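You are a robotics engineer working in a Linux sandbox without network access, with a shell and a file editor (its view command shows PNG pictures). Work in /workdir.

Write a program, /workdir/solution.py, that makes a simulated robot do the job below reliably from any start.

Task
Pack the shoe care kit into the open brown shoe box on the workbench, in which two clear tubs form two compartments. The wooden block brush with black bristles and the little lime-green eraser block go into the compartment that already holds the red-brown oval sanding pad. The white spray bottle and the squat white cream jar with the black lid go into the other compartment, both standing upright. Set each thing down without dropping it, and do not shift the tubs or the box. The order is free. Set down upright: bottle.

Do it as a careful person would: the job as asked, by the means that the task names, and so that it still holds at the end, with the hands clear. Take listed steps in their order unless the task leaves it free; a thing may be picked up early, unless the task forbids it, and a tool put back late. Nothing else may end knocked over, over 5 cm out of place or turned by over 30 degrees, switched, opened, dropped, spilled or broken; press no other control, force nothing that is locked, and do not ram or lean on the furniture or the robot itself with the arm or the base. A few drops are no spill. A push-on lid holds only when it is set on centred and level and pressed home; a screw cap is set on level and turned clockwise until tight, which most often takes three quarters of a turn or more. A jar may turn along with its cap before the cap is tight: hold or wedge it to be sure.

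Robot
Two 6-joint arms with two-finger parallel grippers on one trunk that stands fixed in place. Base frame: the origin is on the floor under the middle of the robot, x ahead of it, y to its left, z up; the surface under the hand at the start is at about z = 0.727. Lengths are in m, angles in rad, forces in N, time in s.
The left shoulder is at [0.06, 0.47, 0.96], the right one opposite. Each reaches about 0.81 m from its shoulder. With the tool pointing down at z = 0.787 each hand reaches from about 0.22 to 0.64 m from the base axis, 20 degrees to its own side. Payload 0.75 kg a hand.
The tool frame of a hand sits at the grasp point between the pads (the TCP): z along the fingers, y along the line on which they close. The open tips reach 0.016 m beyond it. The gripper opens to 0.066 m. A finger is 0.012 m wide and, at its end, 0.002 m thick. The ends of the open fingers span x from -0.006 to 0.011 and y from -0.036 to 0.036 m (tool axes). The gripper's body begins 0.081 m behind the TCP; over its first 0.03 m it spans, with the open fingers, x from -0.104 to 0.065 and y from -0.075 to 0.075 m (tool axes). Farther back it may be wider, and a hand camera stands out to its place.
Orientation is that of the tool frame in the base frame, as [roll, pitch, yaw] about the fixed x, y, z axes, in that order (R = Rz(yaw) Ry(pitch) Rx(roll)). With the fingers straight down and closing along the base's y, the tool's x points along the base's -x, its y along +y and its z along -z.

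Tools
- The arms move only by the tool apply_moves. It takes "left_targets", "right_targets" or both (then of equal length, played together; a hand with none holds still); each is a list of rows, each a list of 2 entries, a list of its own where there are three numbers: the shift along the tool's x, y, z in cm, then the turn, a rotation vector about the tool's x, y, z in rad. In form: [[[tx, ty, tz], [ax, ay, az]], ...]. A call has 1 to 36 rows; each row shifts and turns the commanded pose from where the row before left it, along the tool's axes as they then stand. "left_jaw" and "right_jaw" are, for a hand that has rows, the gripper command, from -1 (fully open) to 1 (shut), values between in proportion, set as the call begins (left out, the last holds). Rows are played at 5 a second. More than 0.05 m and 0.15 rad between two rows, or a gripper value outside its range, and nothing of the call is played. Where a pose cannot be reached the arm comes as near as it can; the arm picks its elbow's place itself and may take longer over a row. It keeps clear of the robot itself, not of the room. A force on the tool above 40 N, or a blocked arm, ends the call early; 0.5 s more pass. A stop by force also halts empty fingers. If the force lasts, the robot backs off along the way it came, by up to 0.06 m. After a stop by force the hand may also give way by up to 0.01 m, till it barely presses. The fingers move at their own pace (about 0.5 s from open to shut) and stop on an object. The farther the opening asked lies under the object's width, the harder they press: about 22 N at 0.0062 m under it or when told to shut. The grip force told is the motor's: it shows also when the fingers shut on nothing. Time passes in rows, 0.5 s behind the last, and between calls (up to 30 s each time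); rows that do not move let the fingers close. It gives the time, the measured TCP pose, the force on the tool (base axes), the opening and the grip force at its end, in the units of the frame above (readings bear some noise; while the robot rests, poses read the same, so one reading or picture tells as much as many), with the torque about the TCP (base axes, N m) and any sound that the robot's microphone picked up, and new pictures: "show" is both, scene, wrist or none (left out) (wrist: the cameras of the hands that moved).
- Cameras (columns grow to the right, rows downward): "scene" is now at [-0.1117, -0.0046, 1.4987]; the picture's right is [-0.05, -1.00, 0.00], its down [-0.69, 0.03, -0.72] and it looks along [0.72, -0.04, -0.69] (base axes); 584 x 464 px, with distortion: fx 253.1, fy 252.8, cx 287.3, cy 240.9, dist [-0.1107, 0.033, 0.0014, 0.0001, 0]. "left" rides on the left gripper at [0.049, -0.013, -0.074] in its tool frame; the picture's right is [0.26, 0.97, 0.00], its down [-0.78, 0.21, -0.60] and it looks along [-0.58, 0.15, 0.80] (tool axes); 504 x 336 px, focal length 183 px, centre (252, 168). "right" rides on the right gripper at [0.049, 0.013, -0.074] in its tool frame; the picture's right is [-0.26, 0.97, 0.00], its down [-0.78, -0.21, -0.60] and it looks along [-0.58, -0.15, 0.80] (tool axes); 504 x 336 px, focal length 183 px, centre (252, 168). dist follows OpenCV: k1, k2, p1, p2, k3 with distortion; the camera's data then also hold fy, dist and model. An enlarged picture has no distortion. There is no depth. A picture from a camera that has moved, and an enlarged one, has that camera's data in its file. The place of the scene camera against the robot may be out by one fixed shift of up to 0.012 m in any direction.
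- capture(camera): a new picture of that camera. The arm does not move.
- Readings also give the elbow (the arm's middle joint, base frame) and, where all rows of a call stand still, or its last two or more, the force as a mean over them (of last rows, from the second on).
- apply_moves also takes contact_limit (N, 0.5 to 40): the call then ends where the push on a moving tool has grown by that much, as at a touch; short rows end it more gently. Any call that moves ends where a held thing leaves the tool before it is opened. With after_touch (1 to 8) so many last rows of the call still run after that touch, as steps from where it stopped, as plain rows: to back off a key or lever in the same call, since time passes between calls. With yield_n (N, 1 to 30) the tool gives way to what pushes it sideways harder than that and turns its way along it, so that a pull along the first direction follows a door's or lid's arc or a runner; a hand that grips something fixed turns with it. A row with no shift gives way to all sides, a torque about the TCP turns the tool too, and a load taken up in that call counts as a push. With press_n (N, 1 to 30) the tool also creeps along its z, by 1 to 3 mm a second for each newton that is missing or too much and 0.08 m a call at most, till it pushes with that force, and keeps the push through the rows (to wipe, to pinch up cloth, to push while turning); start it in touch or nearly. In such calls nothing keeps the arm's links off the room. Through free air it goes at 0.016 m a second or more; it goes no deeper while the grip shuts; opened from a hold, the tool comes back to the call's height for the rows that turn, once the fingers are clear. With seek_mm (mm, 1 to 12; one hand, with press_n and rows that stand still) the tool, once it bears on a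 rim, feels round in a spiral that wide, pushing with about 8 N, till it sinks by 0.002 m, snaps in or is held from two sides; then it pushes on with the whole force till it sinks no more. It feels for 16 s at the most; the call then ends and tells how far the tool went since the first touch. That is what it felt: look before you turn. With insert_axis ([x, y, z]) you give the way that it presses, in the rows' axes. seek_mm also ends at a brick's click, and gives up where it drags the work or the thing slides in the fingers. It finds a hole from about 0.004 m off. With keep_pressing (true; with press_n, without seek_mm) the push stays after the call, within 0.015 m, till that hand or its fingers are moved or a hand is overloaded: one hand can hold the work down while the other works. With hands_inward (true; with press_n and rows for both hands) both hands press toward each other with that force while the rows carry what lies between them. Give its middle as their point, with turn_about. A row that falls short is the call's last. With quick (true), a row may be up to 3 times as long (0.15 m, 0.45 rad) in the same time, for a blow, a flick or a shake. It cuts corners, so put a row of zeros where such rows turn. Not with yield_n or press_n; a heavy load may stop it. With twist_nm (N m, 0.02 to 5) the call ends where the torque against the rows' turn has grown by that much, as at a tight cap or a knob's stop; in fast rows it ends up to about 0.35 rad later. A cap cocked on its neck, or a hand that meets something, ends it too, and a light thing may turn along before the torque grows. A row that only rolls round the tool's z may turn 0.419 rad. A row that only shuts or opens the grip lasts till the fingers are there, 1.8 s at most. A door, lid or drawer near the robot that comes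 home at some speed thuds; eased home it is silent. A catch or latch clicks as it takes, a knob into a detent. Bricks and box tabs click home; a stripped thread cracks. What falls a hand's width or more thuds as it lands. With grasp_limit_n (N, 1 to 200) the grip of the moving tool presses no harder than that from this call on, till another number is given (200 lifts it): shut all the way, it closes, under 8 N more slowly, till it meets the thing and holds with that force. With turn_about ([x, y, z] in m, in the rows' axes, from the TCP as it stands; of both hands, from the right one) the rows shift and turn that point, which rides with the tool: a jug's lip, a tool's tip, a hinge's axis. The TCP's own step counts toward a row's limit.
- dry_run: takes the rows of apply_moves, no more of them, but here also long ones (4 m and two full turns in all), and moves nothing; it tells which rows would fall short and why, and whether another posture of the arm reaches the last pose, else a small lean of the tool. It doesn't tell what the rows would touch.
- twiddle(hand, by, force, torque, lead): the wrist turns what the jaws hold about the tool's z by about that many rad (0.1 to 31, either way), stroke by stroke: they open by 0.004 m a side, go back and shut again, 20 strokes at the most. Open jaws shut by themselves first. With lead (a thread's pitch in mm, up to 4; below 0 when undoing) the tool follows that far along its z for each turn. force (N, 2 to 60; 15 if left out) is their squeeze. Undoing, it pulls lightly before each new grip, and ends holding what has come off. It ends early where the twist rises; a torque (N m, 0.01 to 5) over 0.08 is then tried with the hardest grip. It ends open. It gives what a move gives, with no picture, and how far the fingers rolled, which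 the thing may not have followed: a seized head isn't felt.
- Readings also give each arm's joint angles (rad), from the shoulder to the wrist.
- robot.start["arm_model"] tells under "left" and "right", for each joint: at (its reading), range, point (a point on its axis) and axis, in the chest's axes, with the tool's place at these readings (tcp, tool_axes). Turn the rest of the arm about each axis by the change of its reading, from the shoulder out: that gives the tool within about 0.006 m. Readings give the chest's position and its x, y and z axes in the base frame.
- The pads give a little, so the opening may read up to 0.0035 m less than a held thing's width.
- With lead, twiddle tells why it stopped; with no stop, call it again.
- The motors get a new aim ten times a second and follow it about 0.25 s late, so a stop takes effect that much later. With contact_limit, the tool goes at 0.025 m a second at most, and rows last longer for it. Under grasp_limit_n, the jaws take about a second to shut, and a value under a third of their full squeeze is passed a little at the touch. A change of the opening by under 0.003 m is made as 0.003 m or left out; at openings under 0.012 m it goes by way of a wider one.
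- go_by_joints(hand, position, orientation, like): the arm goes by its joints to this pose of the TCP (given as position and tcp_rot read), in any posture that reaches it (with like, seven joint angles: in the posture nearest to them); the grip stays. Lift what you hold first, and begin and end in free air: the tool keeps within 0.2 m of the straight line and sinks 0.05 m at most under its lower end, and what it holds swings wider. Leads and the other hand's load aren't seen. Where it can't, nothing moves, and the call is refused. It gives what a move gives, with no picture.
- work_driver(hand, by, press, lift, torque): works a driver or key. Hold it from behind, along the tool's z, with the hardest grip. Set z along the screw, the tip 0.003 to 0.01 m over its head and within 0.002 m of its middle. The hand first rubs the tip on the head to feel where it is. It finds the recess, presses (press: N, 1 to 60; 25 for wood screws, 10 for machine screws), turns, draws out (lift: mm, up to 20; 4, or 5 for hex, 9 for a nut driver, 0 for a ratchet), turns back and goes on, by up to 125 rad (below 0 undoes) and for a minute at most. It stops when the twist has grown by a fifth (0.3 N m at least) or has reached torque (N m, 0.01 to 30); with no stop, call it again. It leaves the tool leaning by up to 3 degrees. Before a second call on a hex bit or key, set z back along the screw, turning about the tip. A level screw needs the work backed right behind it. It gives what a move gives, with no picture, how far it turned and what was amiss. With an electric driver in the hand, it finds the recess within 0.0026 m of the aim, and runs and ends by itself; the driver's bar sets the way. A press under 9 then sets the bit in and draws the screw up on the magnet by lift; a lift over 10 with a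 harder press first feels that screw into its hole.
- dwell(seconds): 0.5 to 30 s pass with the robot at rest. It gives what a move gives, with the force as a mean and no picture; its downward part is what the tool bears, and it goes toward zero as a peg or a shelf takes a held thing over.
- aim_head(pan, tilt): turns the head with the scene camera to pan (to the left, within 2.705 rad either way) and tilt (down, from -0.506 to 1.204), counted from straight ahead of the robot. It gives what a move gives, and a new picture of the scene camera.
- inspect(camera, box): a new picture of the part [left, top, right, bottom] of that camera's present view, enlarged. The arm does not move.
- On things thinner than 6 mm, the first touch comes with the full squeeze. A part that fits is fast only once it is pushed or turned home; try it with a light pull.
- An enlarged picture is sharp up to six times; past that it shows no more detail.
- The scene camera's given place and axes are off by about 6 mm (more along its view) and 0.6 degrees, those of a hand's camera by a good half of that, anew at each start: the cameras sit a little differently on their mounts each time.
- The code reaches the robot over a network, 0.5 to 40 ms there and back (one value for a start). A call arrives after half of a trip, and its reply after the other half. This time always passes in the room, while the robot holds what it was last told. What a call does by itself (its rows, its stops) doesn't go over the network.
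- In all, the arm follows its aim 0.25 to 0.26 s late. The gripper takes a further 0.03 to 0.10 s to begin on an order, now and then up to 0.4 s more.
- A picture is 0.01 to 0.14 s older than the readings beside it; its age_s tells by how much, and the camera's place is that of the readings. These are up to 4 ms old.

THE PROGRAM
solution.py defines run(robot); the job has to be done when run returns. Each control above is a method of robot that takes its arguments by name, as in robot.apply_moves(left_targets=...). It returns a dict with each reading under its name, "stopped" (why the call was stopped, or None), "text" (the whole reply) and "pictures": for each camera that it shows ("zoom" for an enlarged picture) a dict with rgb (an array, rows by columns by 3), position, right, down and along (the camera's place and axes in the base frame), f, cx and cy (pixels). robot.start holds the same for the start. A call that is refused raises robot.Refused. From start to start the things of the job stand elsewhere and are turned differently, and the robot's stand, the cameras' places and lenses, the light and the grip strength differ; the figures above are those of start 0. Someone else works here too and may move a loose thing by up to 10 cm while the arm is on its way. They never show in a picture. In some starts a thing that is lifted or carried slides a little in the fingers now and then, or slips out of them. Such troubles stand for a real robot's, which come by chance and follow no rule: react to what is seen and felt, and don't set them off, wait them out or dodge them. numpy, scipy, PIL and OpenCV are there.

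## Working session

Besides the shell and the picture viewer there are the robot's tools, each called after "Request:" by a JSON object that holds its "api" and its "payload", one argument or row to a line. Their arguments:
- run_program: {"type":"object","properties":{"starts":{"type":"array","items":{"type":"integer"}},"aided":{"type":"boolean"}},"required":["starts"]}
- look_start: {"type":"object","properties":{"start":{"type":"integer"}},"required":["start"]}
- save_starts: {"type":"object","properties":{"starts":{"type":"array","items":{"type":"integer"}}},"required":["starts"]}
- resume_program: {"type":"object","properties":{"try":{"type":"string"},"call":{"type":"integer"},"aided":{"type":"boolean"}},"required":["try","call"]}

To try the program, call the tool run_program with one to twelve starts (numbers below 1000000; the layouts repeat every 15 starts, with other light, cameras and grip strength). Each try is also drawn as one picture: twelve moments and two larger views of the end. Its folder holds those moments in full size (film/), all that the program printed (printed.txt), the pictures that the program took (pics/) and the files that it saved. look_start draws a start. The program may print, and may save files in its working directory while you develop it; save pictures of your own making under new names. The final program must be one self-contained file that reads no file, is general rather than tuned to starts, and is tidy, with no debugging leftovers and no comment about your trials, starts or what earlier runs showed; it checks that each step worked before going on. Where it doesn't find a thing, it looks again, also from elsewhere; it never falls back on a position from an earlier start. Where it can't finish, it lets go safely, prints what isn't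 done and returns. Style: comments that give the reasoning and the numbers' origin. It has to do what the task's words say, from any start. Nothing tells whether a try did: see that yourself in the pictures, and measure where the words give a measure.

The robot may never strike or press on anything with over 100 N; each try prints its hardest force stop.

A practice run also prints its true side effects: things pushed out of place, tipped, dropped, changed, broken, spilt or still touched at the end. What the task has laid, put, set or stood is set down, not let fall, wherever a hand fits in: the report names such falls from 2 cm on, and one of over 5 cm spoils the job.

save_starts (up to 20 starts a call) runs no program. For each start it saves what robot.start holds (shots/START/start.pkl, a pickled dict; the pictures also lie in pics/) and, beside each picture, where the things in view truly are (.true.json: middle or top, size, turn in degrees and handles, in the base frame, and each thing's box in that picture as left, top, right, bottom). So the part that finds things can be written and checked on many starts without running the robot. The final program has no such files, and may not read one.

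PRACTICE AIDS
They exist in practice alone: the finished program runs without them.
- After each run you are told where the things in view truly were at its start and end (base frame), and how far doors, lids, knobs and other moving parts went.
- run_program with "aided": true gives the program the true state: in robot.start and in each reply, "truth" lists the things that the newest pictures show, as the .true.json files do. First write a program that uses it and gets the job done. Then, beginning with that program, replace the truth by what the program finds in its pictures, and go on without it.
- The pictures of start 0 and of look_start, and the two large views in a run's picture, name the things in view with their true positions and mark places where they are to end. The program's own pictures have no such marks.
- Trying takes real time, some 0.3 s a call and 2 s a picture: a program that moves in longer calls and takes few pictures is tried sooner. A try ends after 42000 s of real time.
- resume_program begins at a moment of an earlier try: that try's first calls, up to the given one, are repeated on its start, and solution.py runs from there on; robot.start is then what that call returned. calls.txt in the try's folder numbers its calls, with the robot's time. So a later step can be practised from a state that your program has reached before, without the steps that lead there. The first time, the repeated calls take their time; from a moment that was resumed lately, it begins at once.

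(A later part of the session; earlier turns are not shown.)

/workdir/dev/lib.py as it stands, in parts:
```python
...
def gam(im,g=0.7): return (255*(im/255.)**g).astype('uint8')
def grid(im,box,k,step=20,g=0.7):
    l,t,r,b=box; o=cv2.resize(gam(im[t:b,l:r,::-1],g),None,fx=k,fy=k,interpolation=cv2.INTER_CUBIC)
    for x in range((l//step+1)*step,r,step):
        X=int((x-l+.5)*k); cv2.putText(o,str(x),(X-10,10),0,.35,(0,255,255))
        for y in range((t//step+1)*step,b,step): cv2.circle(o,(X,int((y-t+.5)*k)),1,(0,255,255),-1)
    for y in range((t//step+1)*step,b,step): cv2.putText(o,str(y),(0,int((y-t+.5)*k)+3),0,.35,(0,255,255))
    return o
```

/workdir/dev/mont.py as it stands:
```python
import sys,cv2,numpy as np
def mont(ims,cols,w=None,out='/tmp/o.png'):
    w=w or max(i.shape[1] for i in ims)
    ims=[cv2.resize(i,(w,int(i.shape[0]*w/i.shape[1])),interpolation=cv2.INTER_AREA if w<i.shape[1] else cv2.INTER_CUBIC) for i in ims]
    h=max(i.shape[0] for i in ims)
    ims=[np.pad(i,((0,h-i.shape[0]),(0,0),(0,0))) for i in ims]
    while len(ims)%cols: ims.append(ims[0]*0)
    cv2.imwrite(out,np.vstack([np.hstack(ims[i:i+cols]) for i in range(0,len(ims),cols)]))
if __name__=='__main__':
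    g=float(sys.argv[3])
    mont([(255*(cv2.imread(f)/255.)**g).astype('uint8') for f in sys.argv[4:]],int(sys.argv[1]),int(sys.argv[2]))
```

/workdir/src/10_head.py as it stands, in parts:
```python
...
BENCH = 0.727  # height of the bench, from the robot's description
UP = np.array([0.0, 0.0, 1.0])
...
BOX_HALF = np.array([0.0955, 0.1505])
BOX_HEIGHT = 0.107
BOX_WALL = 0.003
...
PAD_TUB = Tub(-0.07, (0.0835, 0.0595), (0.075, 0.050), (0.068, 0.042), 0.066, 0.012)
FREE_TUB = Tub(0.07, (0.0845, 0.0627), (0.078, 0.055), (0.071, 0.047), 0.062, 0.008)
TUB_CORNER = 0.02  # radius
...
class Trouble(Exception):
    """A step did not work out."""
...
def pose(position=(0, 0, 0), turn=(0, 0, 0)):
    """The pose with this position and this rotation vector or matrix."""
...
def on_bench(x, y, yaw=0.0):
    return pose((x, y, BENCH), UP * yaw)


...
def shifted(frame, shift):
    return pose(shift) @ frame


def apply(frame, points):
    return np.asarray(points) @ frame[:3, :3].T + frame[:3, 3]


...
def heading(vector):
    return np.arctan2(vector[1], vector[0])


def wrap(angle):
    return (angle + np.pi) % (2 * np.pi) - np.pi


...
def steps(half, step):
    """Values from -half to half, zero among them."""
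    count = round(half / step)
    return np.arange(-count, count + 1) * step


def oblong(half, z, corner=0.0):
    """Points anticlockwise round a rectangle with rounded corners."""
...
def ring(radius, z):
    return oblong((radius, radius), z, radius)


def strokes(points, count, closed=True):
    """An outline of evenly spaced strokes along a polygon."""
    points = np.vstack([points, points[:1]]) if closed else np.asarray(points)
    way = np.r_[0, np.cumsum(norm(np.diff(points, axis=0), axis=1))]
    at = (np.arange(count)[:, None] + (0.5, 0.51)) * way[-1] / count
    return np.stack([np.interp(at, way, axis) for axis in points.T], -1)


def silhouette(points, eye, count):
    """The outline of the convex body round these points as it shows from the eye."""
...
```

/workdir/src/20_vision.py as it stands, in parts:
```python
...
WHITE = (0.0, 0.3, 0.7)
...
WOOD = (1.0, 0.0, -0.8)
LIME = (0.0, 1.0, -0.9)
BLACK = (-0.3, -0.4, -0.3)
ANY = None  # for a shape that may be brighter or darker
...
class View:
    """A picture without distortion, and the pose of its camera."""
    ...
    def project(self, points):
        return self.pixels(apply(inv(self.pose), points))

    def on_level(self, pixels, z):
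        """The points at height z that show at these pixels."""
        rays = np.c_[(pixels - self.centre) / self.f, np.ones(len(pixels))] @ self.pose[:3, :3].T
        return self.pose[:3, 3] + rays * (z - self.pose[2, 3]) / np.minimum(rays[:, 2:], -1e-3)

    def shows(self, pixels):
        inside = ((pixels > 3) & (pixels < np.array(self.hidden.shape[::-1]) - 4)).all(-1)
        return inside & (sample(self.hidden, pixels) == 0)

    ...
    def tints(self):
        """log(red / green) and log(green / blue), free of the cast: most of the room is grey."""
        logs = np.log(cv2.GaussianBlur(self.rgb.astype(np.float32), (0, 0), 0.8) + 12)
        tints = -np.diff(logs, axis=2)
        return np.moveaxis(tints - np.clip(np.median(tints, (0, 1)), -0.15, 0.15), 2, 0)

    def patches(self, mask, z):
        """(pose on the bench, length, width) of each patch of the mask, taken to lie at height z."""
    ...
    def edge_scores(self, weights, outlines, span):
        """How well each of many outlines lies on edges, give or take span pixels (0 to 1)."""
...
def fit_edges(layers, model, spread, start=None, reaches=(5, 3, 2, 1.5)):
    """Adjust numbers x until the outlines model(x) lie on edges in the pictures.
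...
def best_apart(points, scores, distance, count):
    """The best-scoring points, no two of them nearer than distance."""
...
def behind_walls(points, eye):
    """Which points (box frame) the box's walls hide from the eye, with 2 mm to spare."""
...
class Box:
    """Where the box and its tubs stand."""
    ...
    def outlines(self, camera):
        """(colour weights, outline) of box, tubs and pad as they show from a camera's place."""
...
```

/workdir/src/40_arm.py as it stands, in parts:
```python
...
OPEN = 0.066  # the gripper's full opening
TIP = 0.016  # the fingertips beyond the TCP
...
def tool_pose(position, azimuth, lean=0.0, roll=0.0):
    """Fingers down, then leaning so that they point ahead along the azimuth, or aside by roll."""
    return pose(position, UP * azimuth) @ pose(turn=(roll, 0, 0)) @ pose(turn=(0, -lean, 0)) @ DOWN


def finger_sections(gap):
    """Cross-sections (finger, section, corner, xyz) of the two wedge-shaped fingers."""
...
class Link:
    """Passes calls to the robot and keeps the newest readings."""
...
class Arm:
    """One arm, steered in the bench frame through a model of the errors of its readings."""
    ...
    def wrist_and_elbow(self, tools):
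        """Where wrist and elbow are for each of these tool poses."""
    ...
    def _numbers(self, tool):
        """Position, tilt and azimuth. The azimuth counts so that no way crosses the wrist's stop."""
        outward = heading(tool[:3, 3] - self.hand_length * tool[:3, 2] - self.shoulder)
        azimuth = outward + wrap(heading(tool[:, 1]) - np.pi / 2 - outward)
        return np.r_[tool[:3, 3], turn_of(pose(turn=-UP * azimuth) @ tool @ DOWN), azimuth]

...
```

```bash
cd /workdir && cat >> dev/lib.py <<'E'
import types,glob
def core():
    m=types.ModuleType('core'); sys.modules['core']=m
    src=''.join(open(f).read() for f in sorted(glob.glob('/workdir/src/*.py'))); open('/tmp/core.py','w').write(src)
    exec(compile(src,'/tmp/core.py','exec'),m.__dict__); return m
def loadviews(S,run):
    o=pickle.load(open(f'/workdir/runs/{run}/out.pkl','rb')); V=[]
    for n,d in o['views']:
        v=S.View(dict(rgb=d['rgb'],f=d['f'],cx=d['centre'][0]+.5,cy=d['centre'][1]+.5),d['pose']); v.hidden=d['hidden']; v.other=d.get('other'); V.append((n,v))
    return o,V
def draw(v,sets,k=1,g=.7,crop=None):
    im=gam(np.uint8(v.rgb[...,::-1]),g).copy()
    cs=cv2.findContours(v.hidden,cv2.RETR_LIST,cv2.CHAIN_APPROX_NONE)[0]; cv2.drawContours(im,cs,-1,(160,90,0),1)
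    im=cv2.resize(im,None,fx=k,fy=k,interpolation=cv2.INTER_CUBIC)
    for P,col in zip(sets,[(0,0,255),(0,255,0),(255,0,255),(255,255,0),(0,255,255)]*5):
        for u in v.project(np.asarray(P).reshape(-1,3)):
            if abs(u).max()<5000: cv2.circle(im,(int((u[0]+.5)*k),int((u[1]+.5)*k)),1,col,-1)
    if crop is not None:
        u=(v.project(np.asarray(crop[0]))*k).astype(int); h=crop[1]
        im=np.pad(im,((2*h,2*h),(2*h,2*h),(0,0))); u=np.clip(u,-h,np.array(im.shape[1::-1])-3*h); im=im[u[1]+h:u[1]+3*h,u[0]+h:u[0]+3*h]
    return im
E
cat > /tmp/a.py <<'E'
import sys; sys.path.insert(0,'/workdir/dev')
from lib import *
S=core(); o,V=loadviews(S,'005_start0'); box=S.Box(o['box'],V[1][1])
mont([draw(v,[p[:,0] for _,p in box.outlines(v.pose[:3,3])]) for n,v in V if n.startswith(('cal left','hover'))]+[draw(v,[]) for n,v in V if n=='side'],4,450)
E
python3 /tmp/a.py
```

```text
(no output)
```

View /tmp/o.png

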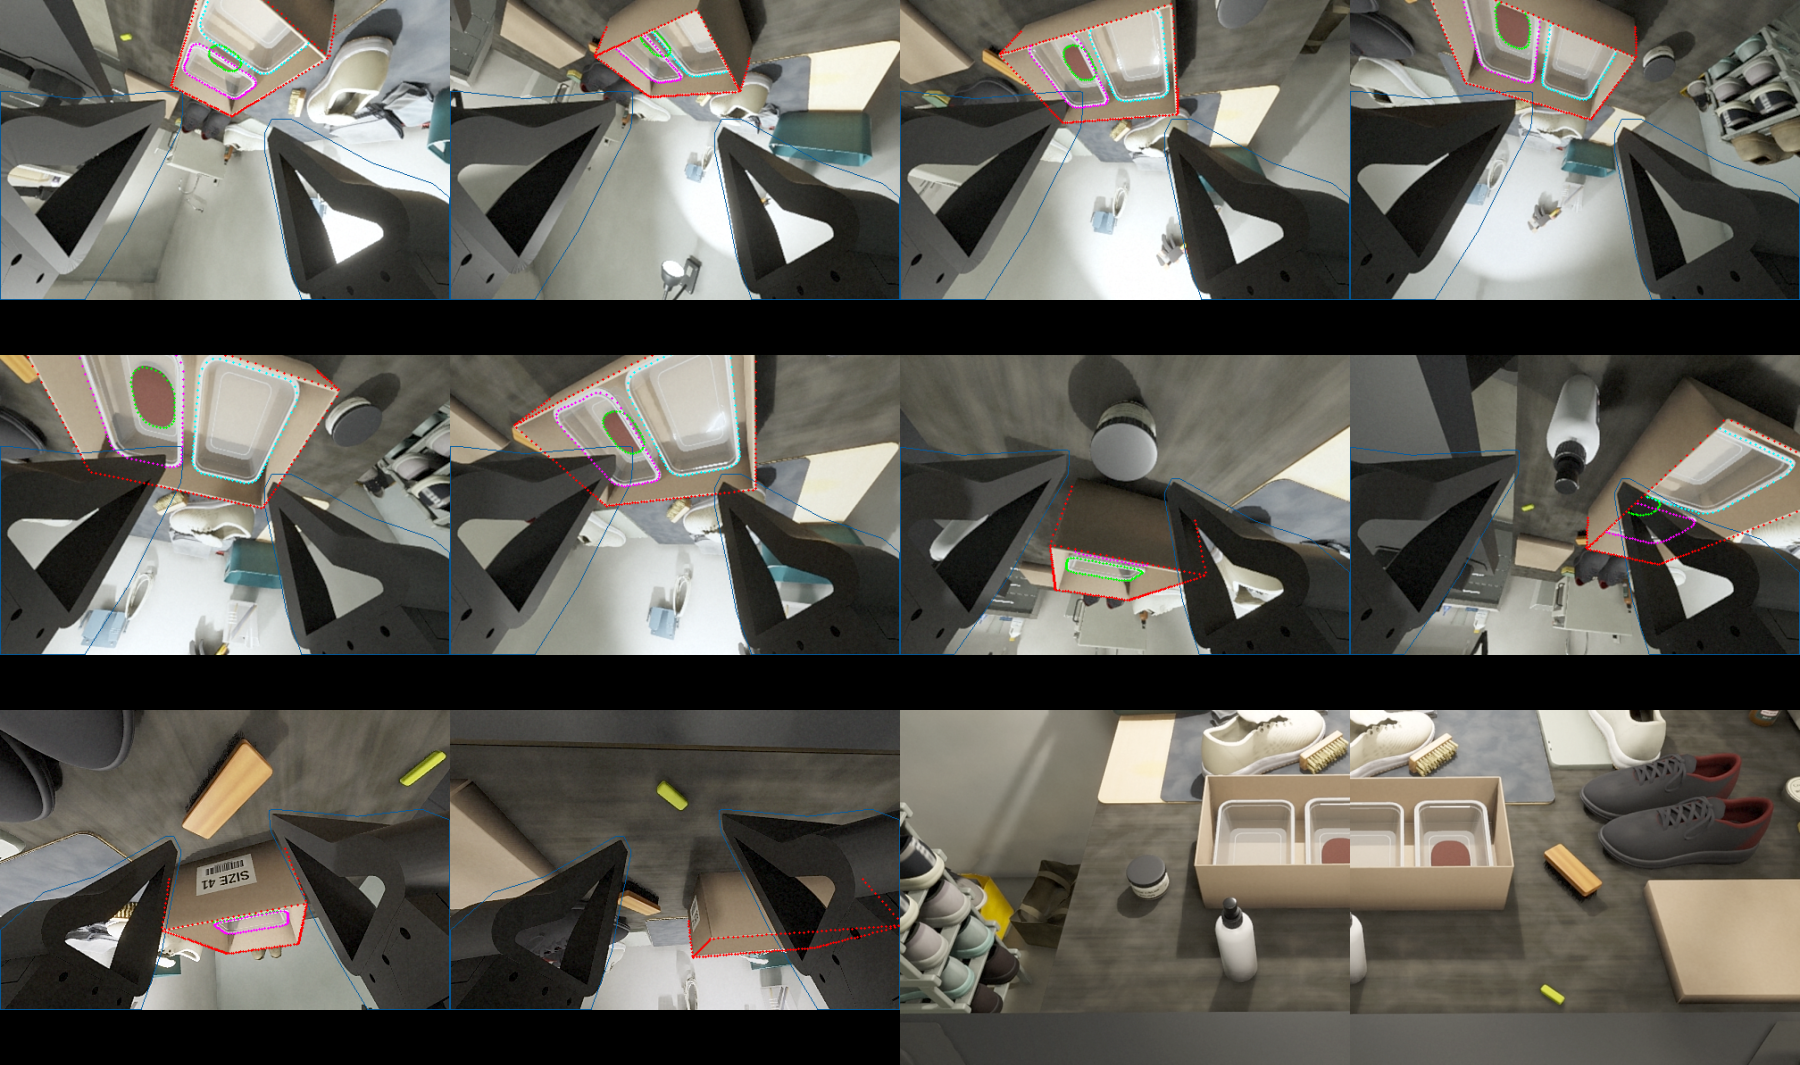

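```bash
cd /workdir && cat > /tmp/a.py <<'E'
import sys; sys.path.insert(0,'/workdir/dev')
from lib import *
S=core(); o,V=loadviews(S,'005_start0'); box=S.Box(o['box'],V[1][1])
def wire(lo,hi):
    g=S.grid(*[np.linspace(a,b,max(2,int((b-a)/.004))) for a,b in zip(lo,hi)]); return g[(np.isclose(g,lo)|np.isclose(g,hi)).sum(1)>=2]
F=S.finger_sections(.066); F=np.concatenate([np.linspace(F[:,i],F[:,i+1],8).reshape(-1,3) for i in range(3)])
parts=[wire((-.01,-.075,-.105),(.027,.075,-.081)),F,wire((.043,-.027,-.095),(.067,-.003,-.071)),wire((-.112,-.022,-.135),(-.06,.022,-.095))]
ims=[draw(v,[S.apply(v.other,p) for p in parts],k=2.6,g=.45,crop=(S.apply(v.other,[-.01,0,-.07]),300)) for n,v in V if n=='grip']
W,T=o['W'],o['T']
def at(n):
    t=T[n]; return W@S.on_bench(*t['centre'][:2],np.radians(t['yaw']))
M={'brown shoe cream jar':[S.ring(.03,.045),S.ring(.03,.034),S.ring(.029,.003)],
'shoe cleaner bottle':[S.ring(.0245,.003),S.ring(.0245,.1),S.ring(.0135,.125)[::2],S.ring(.0135,.14)[::2],S.ring(.008,.166)[::3]],
'black bristle brush':[S.strokes(S.oblong((.0495,.018),z),40)[:,0] for z in(.034,.018)],'lime eraser block':[S.strokes(S.oblong((.017,.006),z),20)[:,0] for z in(.009,0)]}
mont(ims,2,out='/tmp/g.png')
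ims=[]
for pre in('close ','hover '):
  for n in M:
    v=dict(V)[pre+n]; c=S.apply(W,T[n]['centre'])+[0,0,.015*('bottle' in n)]; k=400/(max(T[n]['size'])*1.35*v.f/np.linalg.norm(c-v.pose[:3,3]))
    ims.append(draw(v,[S.apply(at(n),p) for p in M[n]],k=k,crop=(c,220)))
mont(ims,4)
v=dict(V)['hover lime eraser block']; v2=V[3][1]
for z in (.75,.78,.8,.83): print(z,v.on_level(np.array([[250,41.]]),z),v2.on_level(np.array([[250,391.]]),z))
E
python3 /tmp/a.py
```

```text
0.75 [[ 0.2025 -0.2094  0.75  ]] [[ 0.2181 -0.1858  0.75  ]]
0.78 [[ 0.1928 -0.2119  0.78  ]] [[ 0.2038 -0.178   0.78  ]]
0.8 [[ 0.1863 -0.2135  0.8   ]] [[ 0.1943 -0.1729  0.8   ]]
0.83 [[ 0.1766 -0.2159  0.83  ]] [[ 0.1801 -0.1651  0.83  ]]
```

View /tmp/g.png

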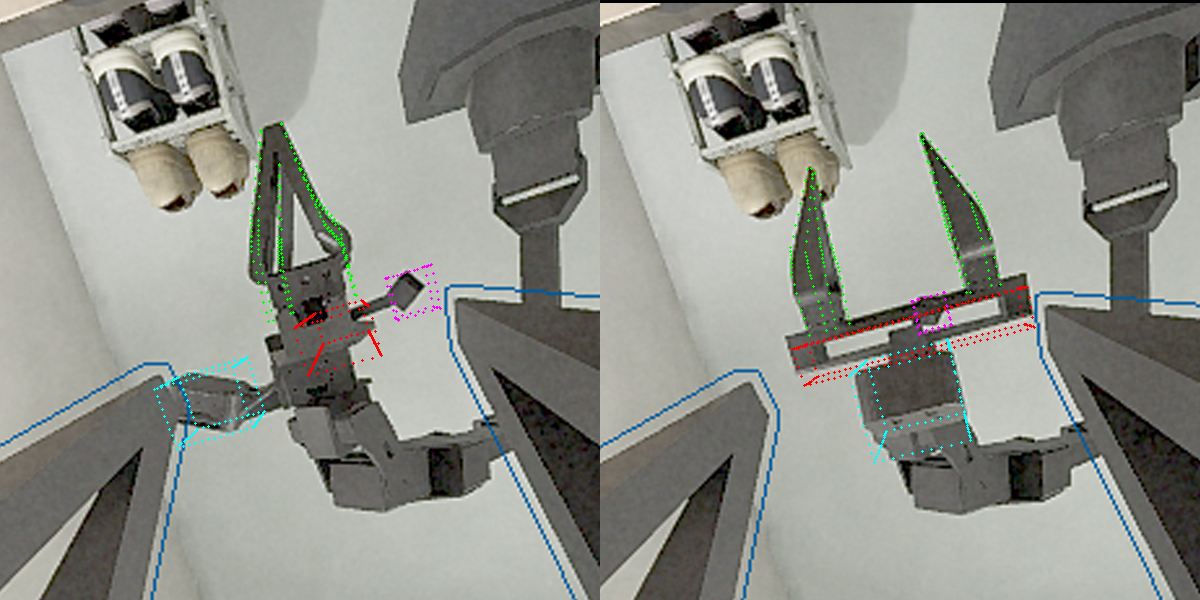

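View /tmp/o.png

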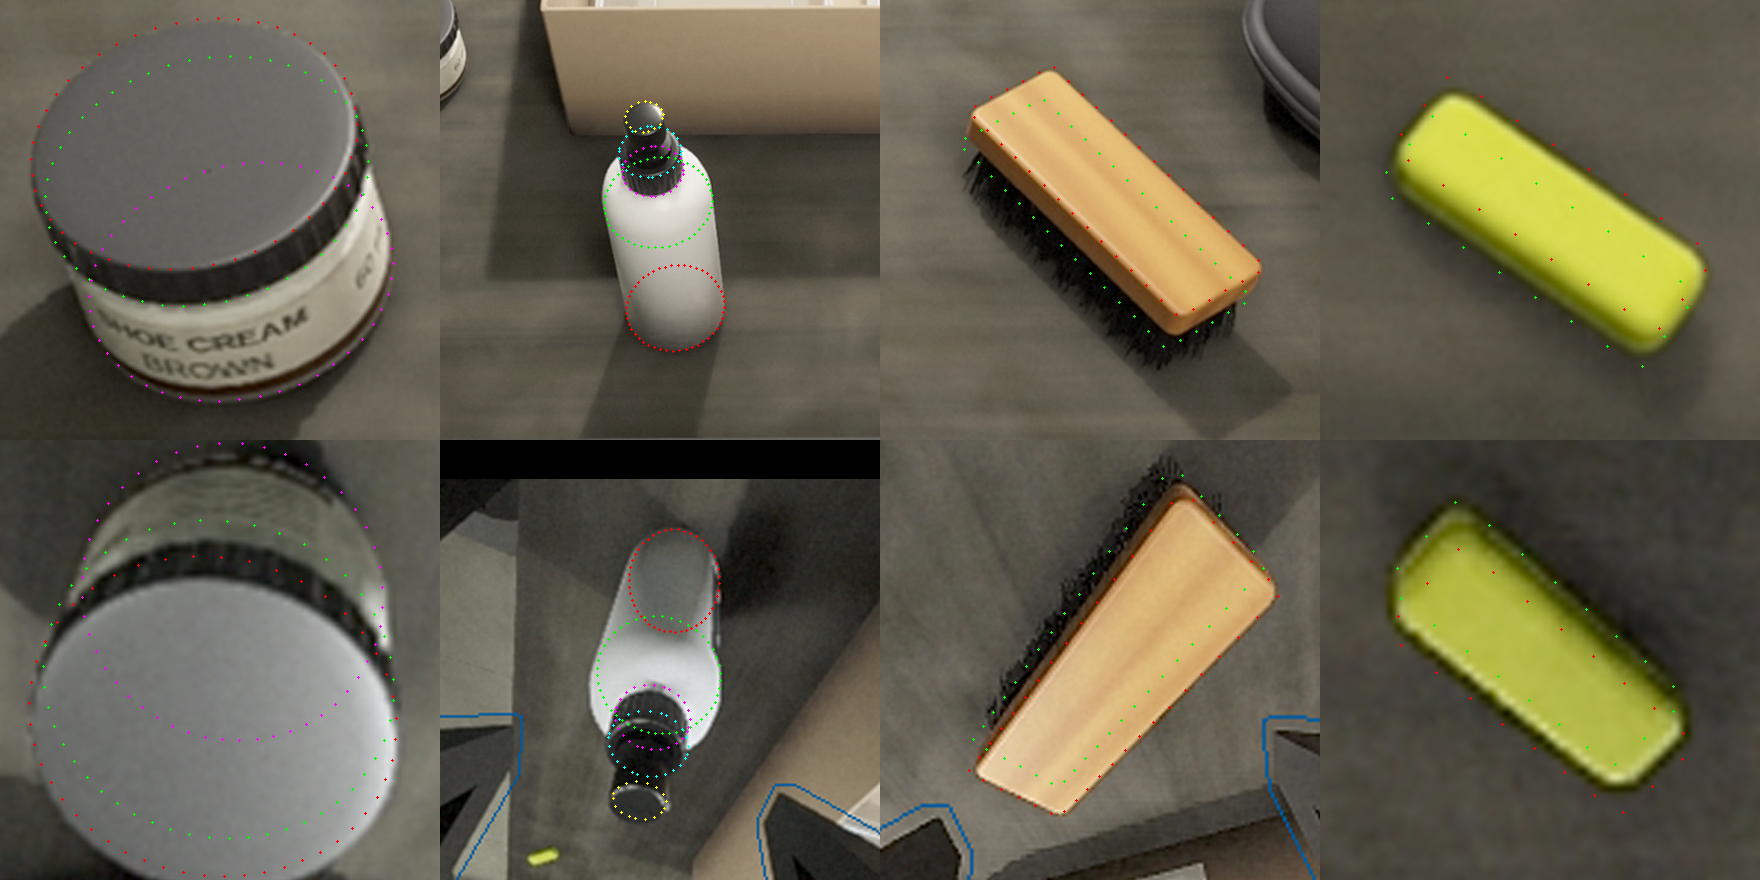

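```bash
cd /workdir && cat > src/30_things.py <<'E'
# ---------------------------------------------------------------------------------- the kit
# A thing's frame lies in the middle of its foot, z up as it should stand, x along its length.

def prism_distance(points, half, low, high, corner=0.0):
    """Distance of points from an upright prism with rounded corners; negative inside."""
    side = plan_distance(points, half, corner)
    end = np.maximum(low - points[..., 2], points[..., 2] - high)
    return np.hypot(np.maximum(side, 0), np.maximum(end, 0)) + np.minimum(np.maximum(side, end), 0)


def plan_distance(points, half, corner=0.0):
    """The same for a rectangle, seen from above."""
    x, y = abs(points[..., 0]) - half[0] + corner, abs(points[..., 1]) - half[1] + corner
    return np.hypot(np.maximum(x, 0), np.maximum(y, 0)) + np.minimum(np.maximum(x, y), 0) - corner


def turned(*profile):
    """Points of a round body with this (radius, height) profile."""
    return np.vstack([ring(radius, z) for radius, z in profile])


class Thing:
    """Shape and looks of a part of the kit, and how it may be gripped and stowed."""

    name: str
    tub: Tub
    width: float  # between the fingers
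    solids: tuple  # (half sizes, foot, top, corner radius) of the prisms that it fills
    pinches: tuple  # (x, z, cost) of the places that the fingertips may take
    spots: np.ndarray  # (x, y) in its tub where it may stand
    round = False
    tilt_cost = 0.0  # per square rad, for meeting the tub's floor askew

    def outlines(self, eye):
        """(colour weights, outline) of its parts as they show from a point of its own frame."""
        raise NotImplementedError

    def guesses(self, view, middle, radius, level):
        """Poses within a square round middle, standing at this level, that are worth a fit."""
        raise NotImplementedError

    @property
    def height(self):
        return self.solids[-1][2]

    @property
    def points(self):
        return np.vstack([strokes(oblong(half, z, corner), 16)[:, 0] if self.round else oblong(half, z)
                          for half, low, high, corner in self.solids[:1] for z in (low, high)])

    def distance(self, frame, points):
        local = apply(inv(frame), points)
        return np.min([prism_distance(local, *solid) for solid in self.solids], 0)

    def fit(self, view, frame, spread, about=None, box=None):
        """Refine a pose in a view by shifts and turns of the given spread along the axes of about.

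        Returns the pose and the share of its outlines that lies on edges.
        """
        about = frame if about is None else about
        parts = self.outlines(apply(inv(frame), view.pose[:3, 3]))
        if box is not None:
            eye = apply(inv(box.pose), view.pose[:3, 3])
            shown = [~behind_walls(apply(inv(box.pose) @ frame, outline[:, 0]), eye) for _, outline in parts]
            if np.concatenate(shown).mean() < 0.4:
                return frame, 0.0
            parts = [(weights, outline[keep]) for (weights, outline), keep in zip(parts, shown) if keep.sum() > 3]
        to_camera, rest = inv(view.pose), inv(about) @ frame

        def moved(x):
            return about @ pose(x[:3], x[3:]) @ rest

        # The outlines are true to about 0.7 mm, which is more than a pixel from close by.
        fine = max(1.5, 0.001 * view.f / norm(apply(to_camera @ frame, UP * self.height * 0.7)))
        x, quality = fit_edges([(view, weights) for weights, _ in parts],
                               lambda x: [apply(to_camera @ moved(x), outline) for _, outline in parts],
                               spread, reaches=fine * np.array([3.5, 2, 1.3, 1]))
        return moved(x), quality.mean()

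    def find(self, view, middle, radius, level=BENCH, box=None):
        """The best (pose, quality) round middle; (None, 0) if nothing there looks like it."""
        spread = (0.01, 0.01, 0.0007, 0.003, 0.003, 1e-4 if self.round else 0.2)
        fits = [self.fit(view, guess, spread, box=box) for guess in self.guesses(view, middle, radius, level)]
        return max(fits, key=lambda fit: fit[1], default=(None, 0.0))


class RoundThing(Thing):
    """Black and white, and grey under glare: told by its edges alone."""

    round = True

    def guesses(self, view, middle, radius, level):
        tile, step = 0.051, 0.003  # within a tile the outlines hardly change their shape
        shifts = grid(steps(0.024, step), steps(0.024, step), [0])
        places, scores = [], []
        for centre in grid(*[steps(radius, tile)] * 2, [level]) + (*middle[:2], 0):
            local = apply(inv(view.pose), centre + UP * self.height * 0.7)
            if local[2] < 0.02 or not view.shows(view.project(centre + shifts + UP * self.height * 0.7)).any():
                continue
            span = np.clip(step * view.f / local[2], 1.5, 6)
            parts = [view.edge_scores(weights, apply(inv(view.pose), outline[::2] + (centre + shifts)[:, None, None]), span)
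                     for weights, outline in self.outlines(view.pose[:3, 3] - centre)]
            places.append(centre + shifts)
            scores.append(np.mean(parts, 0))
        if not places:
            return []
        return [pose(place) for place in best_apart(np.vstack(places), np.concatenate(scores), 0.007, 5)]


class Block(Thing):
    """Told by its colour and size."""

    def coloured(self, red, yellow):
        raise NotImplementedError

    def guesses(self, view, middle, radius, level):
        length = 2 * self.solids[0][0][0]
        return [shifted(patch, UP * (level - BENCH)) @ pose((side * max(length - long, 0) / 2, 0, 0))
                for patch, long, wide in view.patches(self.coloured(*view.tints()), level + self.height - 0.004)
                if abs(patch[:2, 3] - middle[:2]).max() < radius + length / 4
                and 0.45 * length < long < 1.25 * length + 0.01 and 0.5 * self.width < wide < self.width + 0.025
                for side in (-1, 0, 1)]  # either end may be out of sight


class Jar(RoundThing):
    name, tub, width, tilt_cost = "cream jar", FREE_TUB, 0.06, 40.0
    solids = (((0.03, 0.03), 0, 0.045, 0.03),)
    pinches = ((0, 0.022, 0), (0, 0.027, 0.1))  # under the lid, which stands out a little
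    spots = grid((-0.033, 0.027, 0.030, 0.033), steps(0.009, 0.003))

    def outlines(self, eye):
        lid = silhouette(turned((0.0297, 0.034), (0.0297, 0.0435), (0.029, 0.045)), eye, 60)
        label = silhouette(turned((0.029, 0.007), (0.029, 0.034)), eye, 60)
        under = lid[:, 0, 2] < 0.035  # where the lid borders on the white body
        top = strokes(ring(0.029, 0.045), 60)
        parts = [(ANY, lid[~under]), (BLACK, lid[under]), (ANY, label[label[:, 0, 2] < 0.03]),
                 (WHITE, top[top[:, 0, :2] @ eye[:2] > 0.029 ** 2])]
        return [part for part in parts if len(part[1]) >= 8]


class Bottle(RoundThing):
    name, tub, width, tilt_cost = "spray bottle", FREE_TUB, 0.049, 100.0
    solids = (((0.0245, 0.0245), 0, 0.118, 0.0245), ((0.0135, 0.0135), 0.118, 0.166, 0.0135))
    pinches = ((0, 0.088, 0),)  # on the straight of the body, with the button 12 mm short of the rail
    spots = grid((-0.039, -0.036, -0.033, 0.037), steps(0.012, 0.004))

    def outlines(self, eye):
        body = silhouette(turned((0.022, 0), (0.0245, 0.004), (0.0245, 0.103), (0.0235, 0.110), (0.0205, 0.117),
                                 (0.0135, 0.124)), eye, 100)
        collar = silhouette(turned((0.0133, 0.125), (0.0133, 0.139)), eye, 40)
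        return [(ANY, body[body[:, 0, 2] < 0.09]), (ANY, body[body[:, 0, 2] >= 0.09]),
                (BLACK, collar[collar[:, 0, 2] < 0.135])] if norm(eye[:2]) > 0.035 else [(ANY, body), (BLACK, collar)]


class Brush(Block):
    name, tub, width, tilt_cost = "brush", PAD_TUB, 0.036, 25.0
    solids = (((0.0495, 0.018), 0, 0.034, 0.003),)
    pinches = ((0, 0.02, 0), (0.01, 0.02, 0.05), (0.02, 0.02, 0.2))  # over the whole 12 mm of the wood
    spots = grid(steps(0.012, 0.006), steps(0.015, 0.005))

    def coloured(self, red, yellow):
        return (red > 0.2) & (yellow > 0.4) & (yellow > red) & (red + yellow > 0.78)

    def outlines(self, eye):
        wood = np.vstack([oblong((0.0492, 0.0177), z, 0.004) for z in (0.023, 0.033)])
        return [(WOOD, strokes(oblong((0.0487, 0.0172), 0.0337, 0.004), 70)), (WOOD, silhouette(wood, eye, 50))]


class Eraser(Block):
    name, tub, width, tilt_cost = "eraser", PAD_TUB, 0.012, 3.0
    solids = (((0.017, 0.006), 0, 0.009, 0.001),)
    pinches = ((0, 0.001, 0),)
    spots = grid(steps(0.04, 0.01), (-0.027, -0.022, 0.022, 0.027))

    def coloured(self, red, yellow):
        return (red < 0.08) & (red > -0.45) & (yellow > 0.55)

    def outlines(self, eye):
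        body = np.vstack([oblong((0.0166, 0.0056), z, 0.002) for z in (0.0015, 0.0085)])
        return [(LIME, silhouette(body, eye, 50))]


# Low things first: the gripper has to come down beside whatever is in the box already.
KIT = (Jar(), Eraser(), Brush(), Bottle())


E
cat > src/50_plan.py <<'E'
# ---------------------------------------------------------------------------------- planning

LEANS = np.radians(np.arange(10, 41, 5))  # the arms reach into the box only with the fingers leaning ahead
SPARE = 0.005  # the cost of a near miss falls to 1/e with each such step of clearance


def gripper_parts(arm, gap):
    """(points in the tool's frame, radius round them) for each part that may touch something."""
    fingers = finger_sections(gap)
    return [(np.linspace(fingers[:, :-1], fingers[:, 1:], 4)[:3].reshape(-1, 3), 0.0),
            (np.vstack([grid((-0.01, 0.016), steps(0.075, 0.0125), [-0.075]),  # the rail
                        grid((-0.015, 0.03), steps(0.075, 0.0125), [-0.093])]), 0.0),
            (np.array([(0.054, -0.014 * arm.side, -0.081)]), 0.013),  # the hand camera
            (grid((-0.104, -0.08, -0.055, -0.03), steps(0.022, 0.022), [-0.095]), 0.0),  # the bracket opposite
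            (grid([0], [0], (-0.125, -0.16, -0.2)), 0.035)]  # motor and wrist


def opening(thing, play):
    return min(OPEN, thing.width + play)


class Room:
    """What the hands must keep clear of. All of it narrows upward, so straight up is always free."""

    def __init__(self, box, places):
        self.box, self.places = box, places

    def distance(self, points, but):
        """Distance of points from the nearest obstacle, leaving out the bench and one thing."""
        local = apply(inv(self.box.pose), points)
        wall = abs(plan_distance(local, BOX_HALF - BOX_WALL / 2)) - BOX_WALL / 2
        distances = [self._from_wall(wall, local[..., 2] - BOX_HEIGHT),
                     prism_distance(points, (0.178, 0.6), 0, 0.84)]  # the robot's own deck
        for tub, frame in self.box.tubs.items():
            local = apply(inv(frame), points)
            share = np.clip(local[..., 2] / tub.height, 0, 1)
            inside = -plan_distance(local, [a + share * (b - a) for a, b in zip(tub.floor, tub.mouth)], TUB_CORNER)
            wall = np.maximum(inside, plan_distance(local, tub.rim, TUB_CORNER))
            distances.append(self._from_wall(wall, local[..., 2] - tub.height))
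        distances += [thing.distance(frame, points) for thing, frame in self.places.items() if thing is not but]
        return np.min(distances, 0)

    @staticmethod
    def _from_wall(beside, above):
        return np.where(above > 0, np.hypot(np.maximum(beside, 0), above), np.maximum(beside, above))

    def _through_wall(self, points, tools):
        """How far under the rim (negative) points lie that are across the box's thin wall from the TCP."""
        local = apply(inv(self.box.pose), points)
        side = plan_distance(local, BOX_HALF)
        across = side * plan_distance(apply(inv(self.box.pose), tools[:, None, :3, 3]), BOX_HALF) < 0
        return np.where(across, local[..., 2] - BOX_HEIGHT, 1.0)

    def clearances(self, arm, tools, gap, thing, held=None):
        """Clearance (pose, part) of gripper, forearm and, if its pose in the tool is given, the thing."""
        parts = gripper_parts(arm, gap) + ([] if held is None else [(apply(held, thing.points), 0.0)])
        wrist, elbow = arm.wrist_and_elbow(tools)
        result = [self.distance(np.linspace(wrist, elbow, 12, axis=1), thing).min(1) - 0.03]
        for local, radius in parts:
            points = np.einsum("kij,nj->kni", tools[:, :3, :3], local) + tools[:, None, :3, 3]
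            result.append(np.minimum(self.distance(points, thing), self._through_wall(points, tools)).min(1) - radius)
        return np.transpose(result)

    def costs(self, arm, tools, gap, thing, held=None, margin=0.0):
        """The cost of each tool pose: 1 for each part that just touches, infinite if out of reach.

        The arm must also reach the pose over it from which the thing clears the box's wall.
        """
        fine = arm.reaches(tools) & arm.reaches(shifted(tools, UP * (BOX_HEIGHT + 0.012)))
        costs = np.full(len(tools), np.inf)
        if fine.any():
            costs[fine] = np.exp((margin - self.clearances(arm, tools[fine], gap, thing, held)) / SPARE).sum(1)
        return costs


def pinch_pose(x, z, lean, roll=0.0):
    """The tool in a thing's frame, with the lowest corner of the fingertips at height z."""
    return tool_pose((x, 0, z + 0.005 * np.sin(lean)), 0.0, lean, roll) @ pose((-0.0025, 0, -TIP))


@dataclass
class Plan:
    cost: float
    arm: Arm
    grasp: np.ndarray  # the tool in the thing's frame as it takes hold
    target: np.ndarray  # the thing's pose in its tub


def targets(box, thing):
    """The poses in its tub that are considered for a thing."""
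    if isinstance(thing, Brush):  # it fits lengthwise only
        yaws = grid((0, 180), steps(24, 6)).sum(1)
    else:
        yaws = np.arange(0, 360, 10)
    return np.array([box.tubs[thing.tub] @ pose((x, y, thing.tub.rest), UP * yaw)
                     for x, y in thing.spots for yaw in np.radians(yaws)])


def setting_down(room, arm, thing, held, poses, tilts=(0.0,)):
    """(costs, tool poses) for setting a thing, held so in the tool, down at each of these poses.

    Where that helps, it may meet the floor tipped a little about the line between the fingers.
    """
    options = []
    for tilt in tilts:
        tip = pose(turn=inv(held)[:3, 1] * tilt)
        tip = shifted(tip, -UP * apply(tip, thing.points)[:, 2].min())
        tools = poses @ tip @ inv(held)
        costs = room.costs(arm, tools, opening(thing, 0.008), thing, held)
        options.append((costs + thing.tilt_cost * tilt ** 2, tools))
    costs, tools = map(np.array, zip(*options))
    best = costs.argmin(0), np.arange(len(poses))
    return costs[best], tools[best]


def plans(room, arms, thing):
    """The cheapest plan for each pose in the tub that the thing can be brought to."""
    poses, best = targets(room.box, thing), {}
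    yaws = np.radians(np.arange(0, 360, 10 if thing.round else 180))
    rolls = np.radians([0] if thing.round else steps(18, 6))  # a block squares up as the fingers shut
    for arm, lean, (x, z, pinch_cost) in itertools.product(arms, LEANS, thing.pinches):
        choices = grid(yaws, rolls)
        grasps = np.array([pose(turn=UP * yaw) @ pinch_pose(x, z, lean, roll) for yaw, roll in choices])
        tools = room.places[thing] @ grasps
        # On the open bench there is room to keep a centimetre more away; turning the wrist far costs a little.
        twist = wrap(heading(tools[:, :2, 1].T) - np.pi / 2 - heading(room.places[thing][:3, 3] - arm.shoulder))
        taking = (room.costs(arm, tools, opening(thing, 0.02), thing, margin=0.006)
                  + 3 * choices[:, 1] ** 2 + 0.02 * twist ** 2 + 0.5 * lean ** 2 + pinch_cost)
        if not np.isfinite(taking.min()):
            continue
        costs = taking.min() + setting_down(room, arm, thing, inv(pinch_pose(x, z, lean)), poses)[0]
        for i in np.flatnonzero(np.isfinite(costs)):
            if i not in best or costs[i] < best[i].cost:
                best[i] = Plan(costs[i], arm, grasps[taking.argmin()], poses[i])
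    return list(best.values())


def crowding(thing, poses, other, other_poses):
    """The cost (pose, other pose) of how near the two things would stand."""
    feet = np.array([apply(frame, strokes(oblong(thing.solids[0][0], 0.005, thing.solids[0][3]), 24)[:, 0])
                     for frame in poses])
    return np.transpose([np.exp(-other.distance(frame, feet).min(1) / SPARE) for frame in other_poses])


def choose(room, arms, thing, partner):
    """The best plan for a thing, and the pose that it leaves for the partner that joins it later."""
    own = plans(room, arms, thing)
    if not own:
        raise Trouble(f"no hand reaches both the {thing.name} and its tub")
    later = plans(room, arms, partner) if partner in room.places else []
    if partner is not None and not later:
        later = [Plan(0.0, None, None, frame) for frame in targets(room.box, partner)]
    if not later:
        return min(own, key=lambda plan: plan.cost), None
    costs = (np.add.outer([plan.cost for plan in own], [plan.cost for plan in later])
             + crowding(thing, [plan.target for plan in own], partner, [plan.target for plan in later]))
    i, j = np.unravel_index(costs.argmin(), costs.shape)
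    return own[i], later[j].target


E
cat > dev/plantest.py <<'E'
import sys,time; sys.path.insert(0,'/workdir/dev')
from lib import *
S=core()
NM={'cream jar':'brown shoe cream jar','spray bottle':'shoe cleaner bottle','brush':'black bristle brush','eraser':'lime eraser block'}
def setup(s):
    T={t['name']:t for c in ['scene','left','right'] for t in json.load(open(f'/workdir/shots/{s}/pics/000_{c}.true.json'))['things']}
    class R: start=pickle.load(open(f'/workdir/shots/{s}/start.pkl','rb'))
    l=S.Link(R); arms=[S.Arm(l,h) for h in('left','right')]
    box=S.Box.__new__(S.Box); box.pose=S.on_bench(*T['brown shoe box']['centre'][:2]); box.tubs={t:box.pose@S.pose((0,t.y,0)) for t in(S.PAD_TUB,S.FREE_TUB)}
    return arms,S.Room(box,{k:S.on_bench(*T[NM[k.name]]['centre'][:2],np.radians(T[NM[k.name]]['yaw'])) for k in S.KIT})
if __name__=='__main__':
  for s in map(int,sys.argv[1:]):
    arms,room=setup(s); todo=list(S.KIT); t=time.time()
    for k in S.KIT:
        todo.remove(k); partner=next((o for o in todo if o.tub is k.tub),None)
        try: p,_=S.choose(room,arms,k,partner)
        except S.Trouble as e: print(s,e); continue
        g=room.places[k]@p.grasp; n=p.arm._numbers(g); tip=S.apply(p.grasp,[.0025,0,.016]); lean=-n[4]
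        held=np.linalg.inv(S.pinch_pose(np.hypot(*tip[:2]),tip[2]-.005*np.sin(lean),lean))
        tl=p.target@np.linalg.inv(held); loc=np.linalg.inv(room.box.tubs[k.tub])@p.target
        c=lambda x:np.minimum(99,(x[0]*1e3).round()).astype(int)
        print('%2d %-6s %s c%.2f az%4.0f lean%3.0f roll%3.0f x%2.0f z%2.0f'%(s,k.name[-6:],p.arm.name[0],p.cost,np.degrees(n[6]),np.degrees(lean),np.degrees(n[3]),np.hypot(*tip[:2])*1e3,tip[2]*1e3),c(room.clearances(p.arm,g[None],S.opening(k,.02),k)).min(),'->',(loc[:2,3]*1e3).round().astype(int),'%.0f'%np.degrees(S.heading(loc[:,0])),c(room.clearances(p.arm,tl[None],S.opening(k,.008),k,held))[[1,2,3,6]])
        room.places[k]=p.target
  print(time.time()-t)
E
python3 dev/plantest.py 0 2 3 6 8 9 11 12 13 14
```

```text
 0 am jar l c0.37 az -50 lean 10 roll  0 x 0 z23 41 -> [27 -6] -50 [ 7 17 29 12]
 0 eraser r c1.12 az  49 lean 10 roll 18 x 0 z 2 19 -> [-10  22] 90 [14  7 19  4]
 0 brush  r c0.39 az  32 lean 10 roll  0 x 0 z21 49 -> [0 0] 0 [ 7 13 15 20]
 0 bottle l c0.12 az -60 lean 10 roll -0 x 0 z89 59 -> [-36  12] 30 [26 77 64 12]
 2 am jar l c0.55 az -90 lean 20 roll  0 x 0 z29 40 -> [27 -9] -50 [12 12 20  9]
 2 eraser r c1.53 az 104 lean 20 roll 18 x 0 z 3 18 -> [30 22] 60 [ 7  7 11  4]
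 2 brush  r c0.41 az  66 lean 10 roll -0 x 0 z21 70 -> [6 0] 0 [ 7 13 20 14]
 2 bottle l c0.12 az -52 lean 10 roll  0 x 0 z89 76 -> [-36  12] -20 [24 77 63 12]
 3 am jar l c0.30 az -40 lean 15 roll -0 x 0 z23 39 -> [27  6] 50 [ 9 22 37 12]
 3 eraser l c1.10 az -16 lean 35 roll -0 x 0 z 4 48 -> [ 40 -22] -40 [ 6 17  7  6]
 3 brush  r c0.90 az  53 lean 20 roll -0 x20 z22 79 -> [0 0] 18 [ 7  8 17 11]
 3 bottle l c0.13 az -20 lean 10 roll -0 x 0 z89 36 -> [-36 -12] -10 [37 78 63 11]
 6 am jar l c0.30 az -40 lean 15 roll -0 x 0 z23 39 -> [27  6] 50 [ 9 22 37 12]
 6 eraser l c1.07 az   2 lean 30 roll -6 x 0 z 3 23 -> [ 40 -22] -40 [ 5 20 11  6]
 6 brush  r c0.50 az  86 lean 10 roll -0 x10 z21 56 -> [6 0] 6 [ 7 13 29 12]
 6 bottle l c0.13 az -17 lean 10 roll -0 x 0 z89 35 -> [-36 -12] -10 [37 78 63 11]
 8 am jar l c0.45 az-130 lean 10 roll -0 x 0 z23 28 -> [27 -6] -50 [ 7 17 29 12]
 8 eraser r c1.16 az  -6 lean 20 roll -0 x 0 z 3 38 -> [30 22] 60 [ 7  7 11  4]
 8 brush  r c0.48 az 134 lean 10 roll  0 x 0 z21 31 -> [6 0] 0 [ 7 13 20 14]
 8 bottle l c0.12 az -36 lean 10 roll -0 x 0 z89 83 -> [-36  12] 30 [26 77 64 12]
 9 am jar l c0.30 az -40 lean 15 roll -0 x 0 z23 39 -> [27  6] 50 [ 9 22 37 12]
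 9 eraser l c1.03 az-179 lean 30 roll -0 x 0 z 3 40 -> [ 40 -22] -40 [ 5 20 11  6]
 9 brush  r c2.74 az 139 lean 35 roll -0 x20 z23 63 -> [6 5] 18 [ 3 -1  6  6]
 9 bottle l c0.12 az -33 lean 10 roll -0 x 0 z89 40 -> [-36 -12] -10 [37 78 63 11]
11 am jar l c0.62 az -40 lean 20 roll -0 x 0 z29 43 -> [27 -3] -30 [ 6 11 29 15]
11 eraser r c2.24 az  31 lean 40 roll  6 x 0 z 4 22 -> [ 40 -22] -20 [ 1  2 10  9]
11 brush  r c0.90 az  42 lean 20 roll -0 x20 z22 56 -> [0 0] 18 [ 7  8 17 11]
11 bottle l c0.15 az -63 lean 10 roll -0 x 0 z89 58 -> [-36  12] -30 [25 77 63 10]
12 am jar l c0.52 az-110 lean 15 roll -0 x 0 z28 21 -> [30 -3] -40 [10 14 31 12]
12 eraser r c1.29 az  52 lean 20 roll 12 x 0 z 3 24 -> [30 22] 60 [ 7  7 11  4]
12 brush  r c0.46 az 141 lean 10 roll  0 x 0 z21 38 -> [6 0] 0 [ 7 13 20 14]
12 bottle l c0.11 az -44 lean 10 roll  0 x 0 z89 62 -> [-36  -4] 0 [40 77 63 12]
13 am jar l c0.46 az-140 lean 10 roll -0 x 0 z23 29 -> [27 -6] -50 [ 7 17 29 12]
13 eraser r c1.31 az  74 lean 20 roll-12 x 0 z 3 21 -> [30 22] 60 [ 7  7 11  4]
13 brush  r c0.44 az 116 lean 10 roll -0 x 0 z21 78 -> [6 0] 0 [ 7 13 20 14]
13 bottle l c0.12 az -42 lean 10 roll -0 x 0 z89 91 -> [-36  12] 30 [26 77 64 12]
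14 am jar l c0.51 az-130 lean 15 roll -0 x 0 z28 28 -> [30 -3] -40 [10 14 31 12]
14 eraser r c1.20 az -44 lean 20 roll -0 x 0 z 3 26 -> [30 22] 60 [ 7  7 11  4]
14 brush  r c0.56 az  17 lean 10 roll 12 x 0 z21 27 -> [6 0] 0 [ 7 13 20 14]
14 bottle l c0.11 az -36 lean 10 roll -0 x 0 z89 73 -> [-36  -4] 0 [40 77 63 12]
4.941451072692871
```

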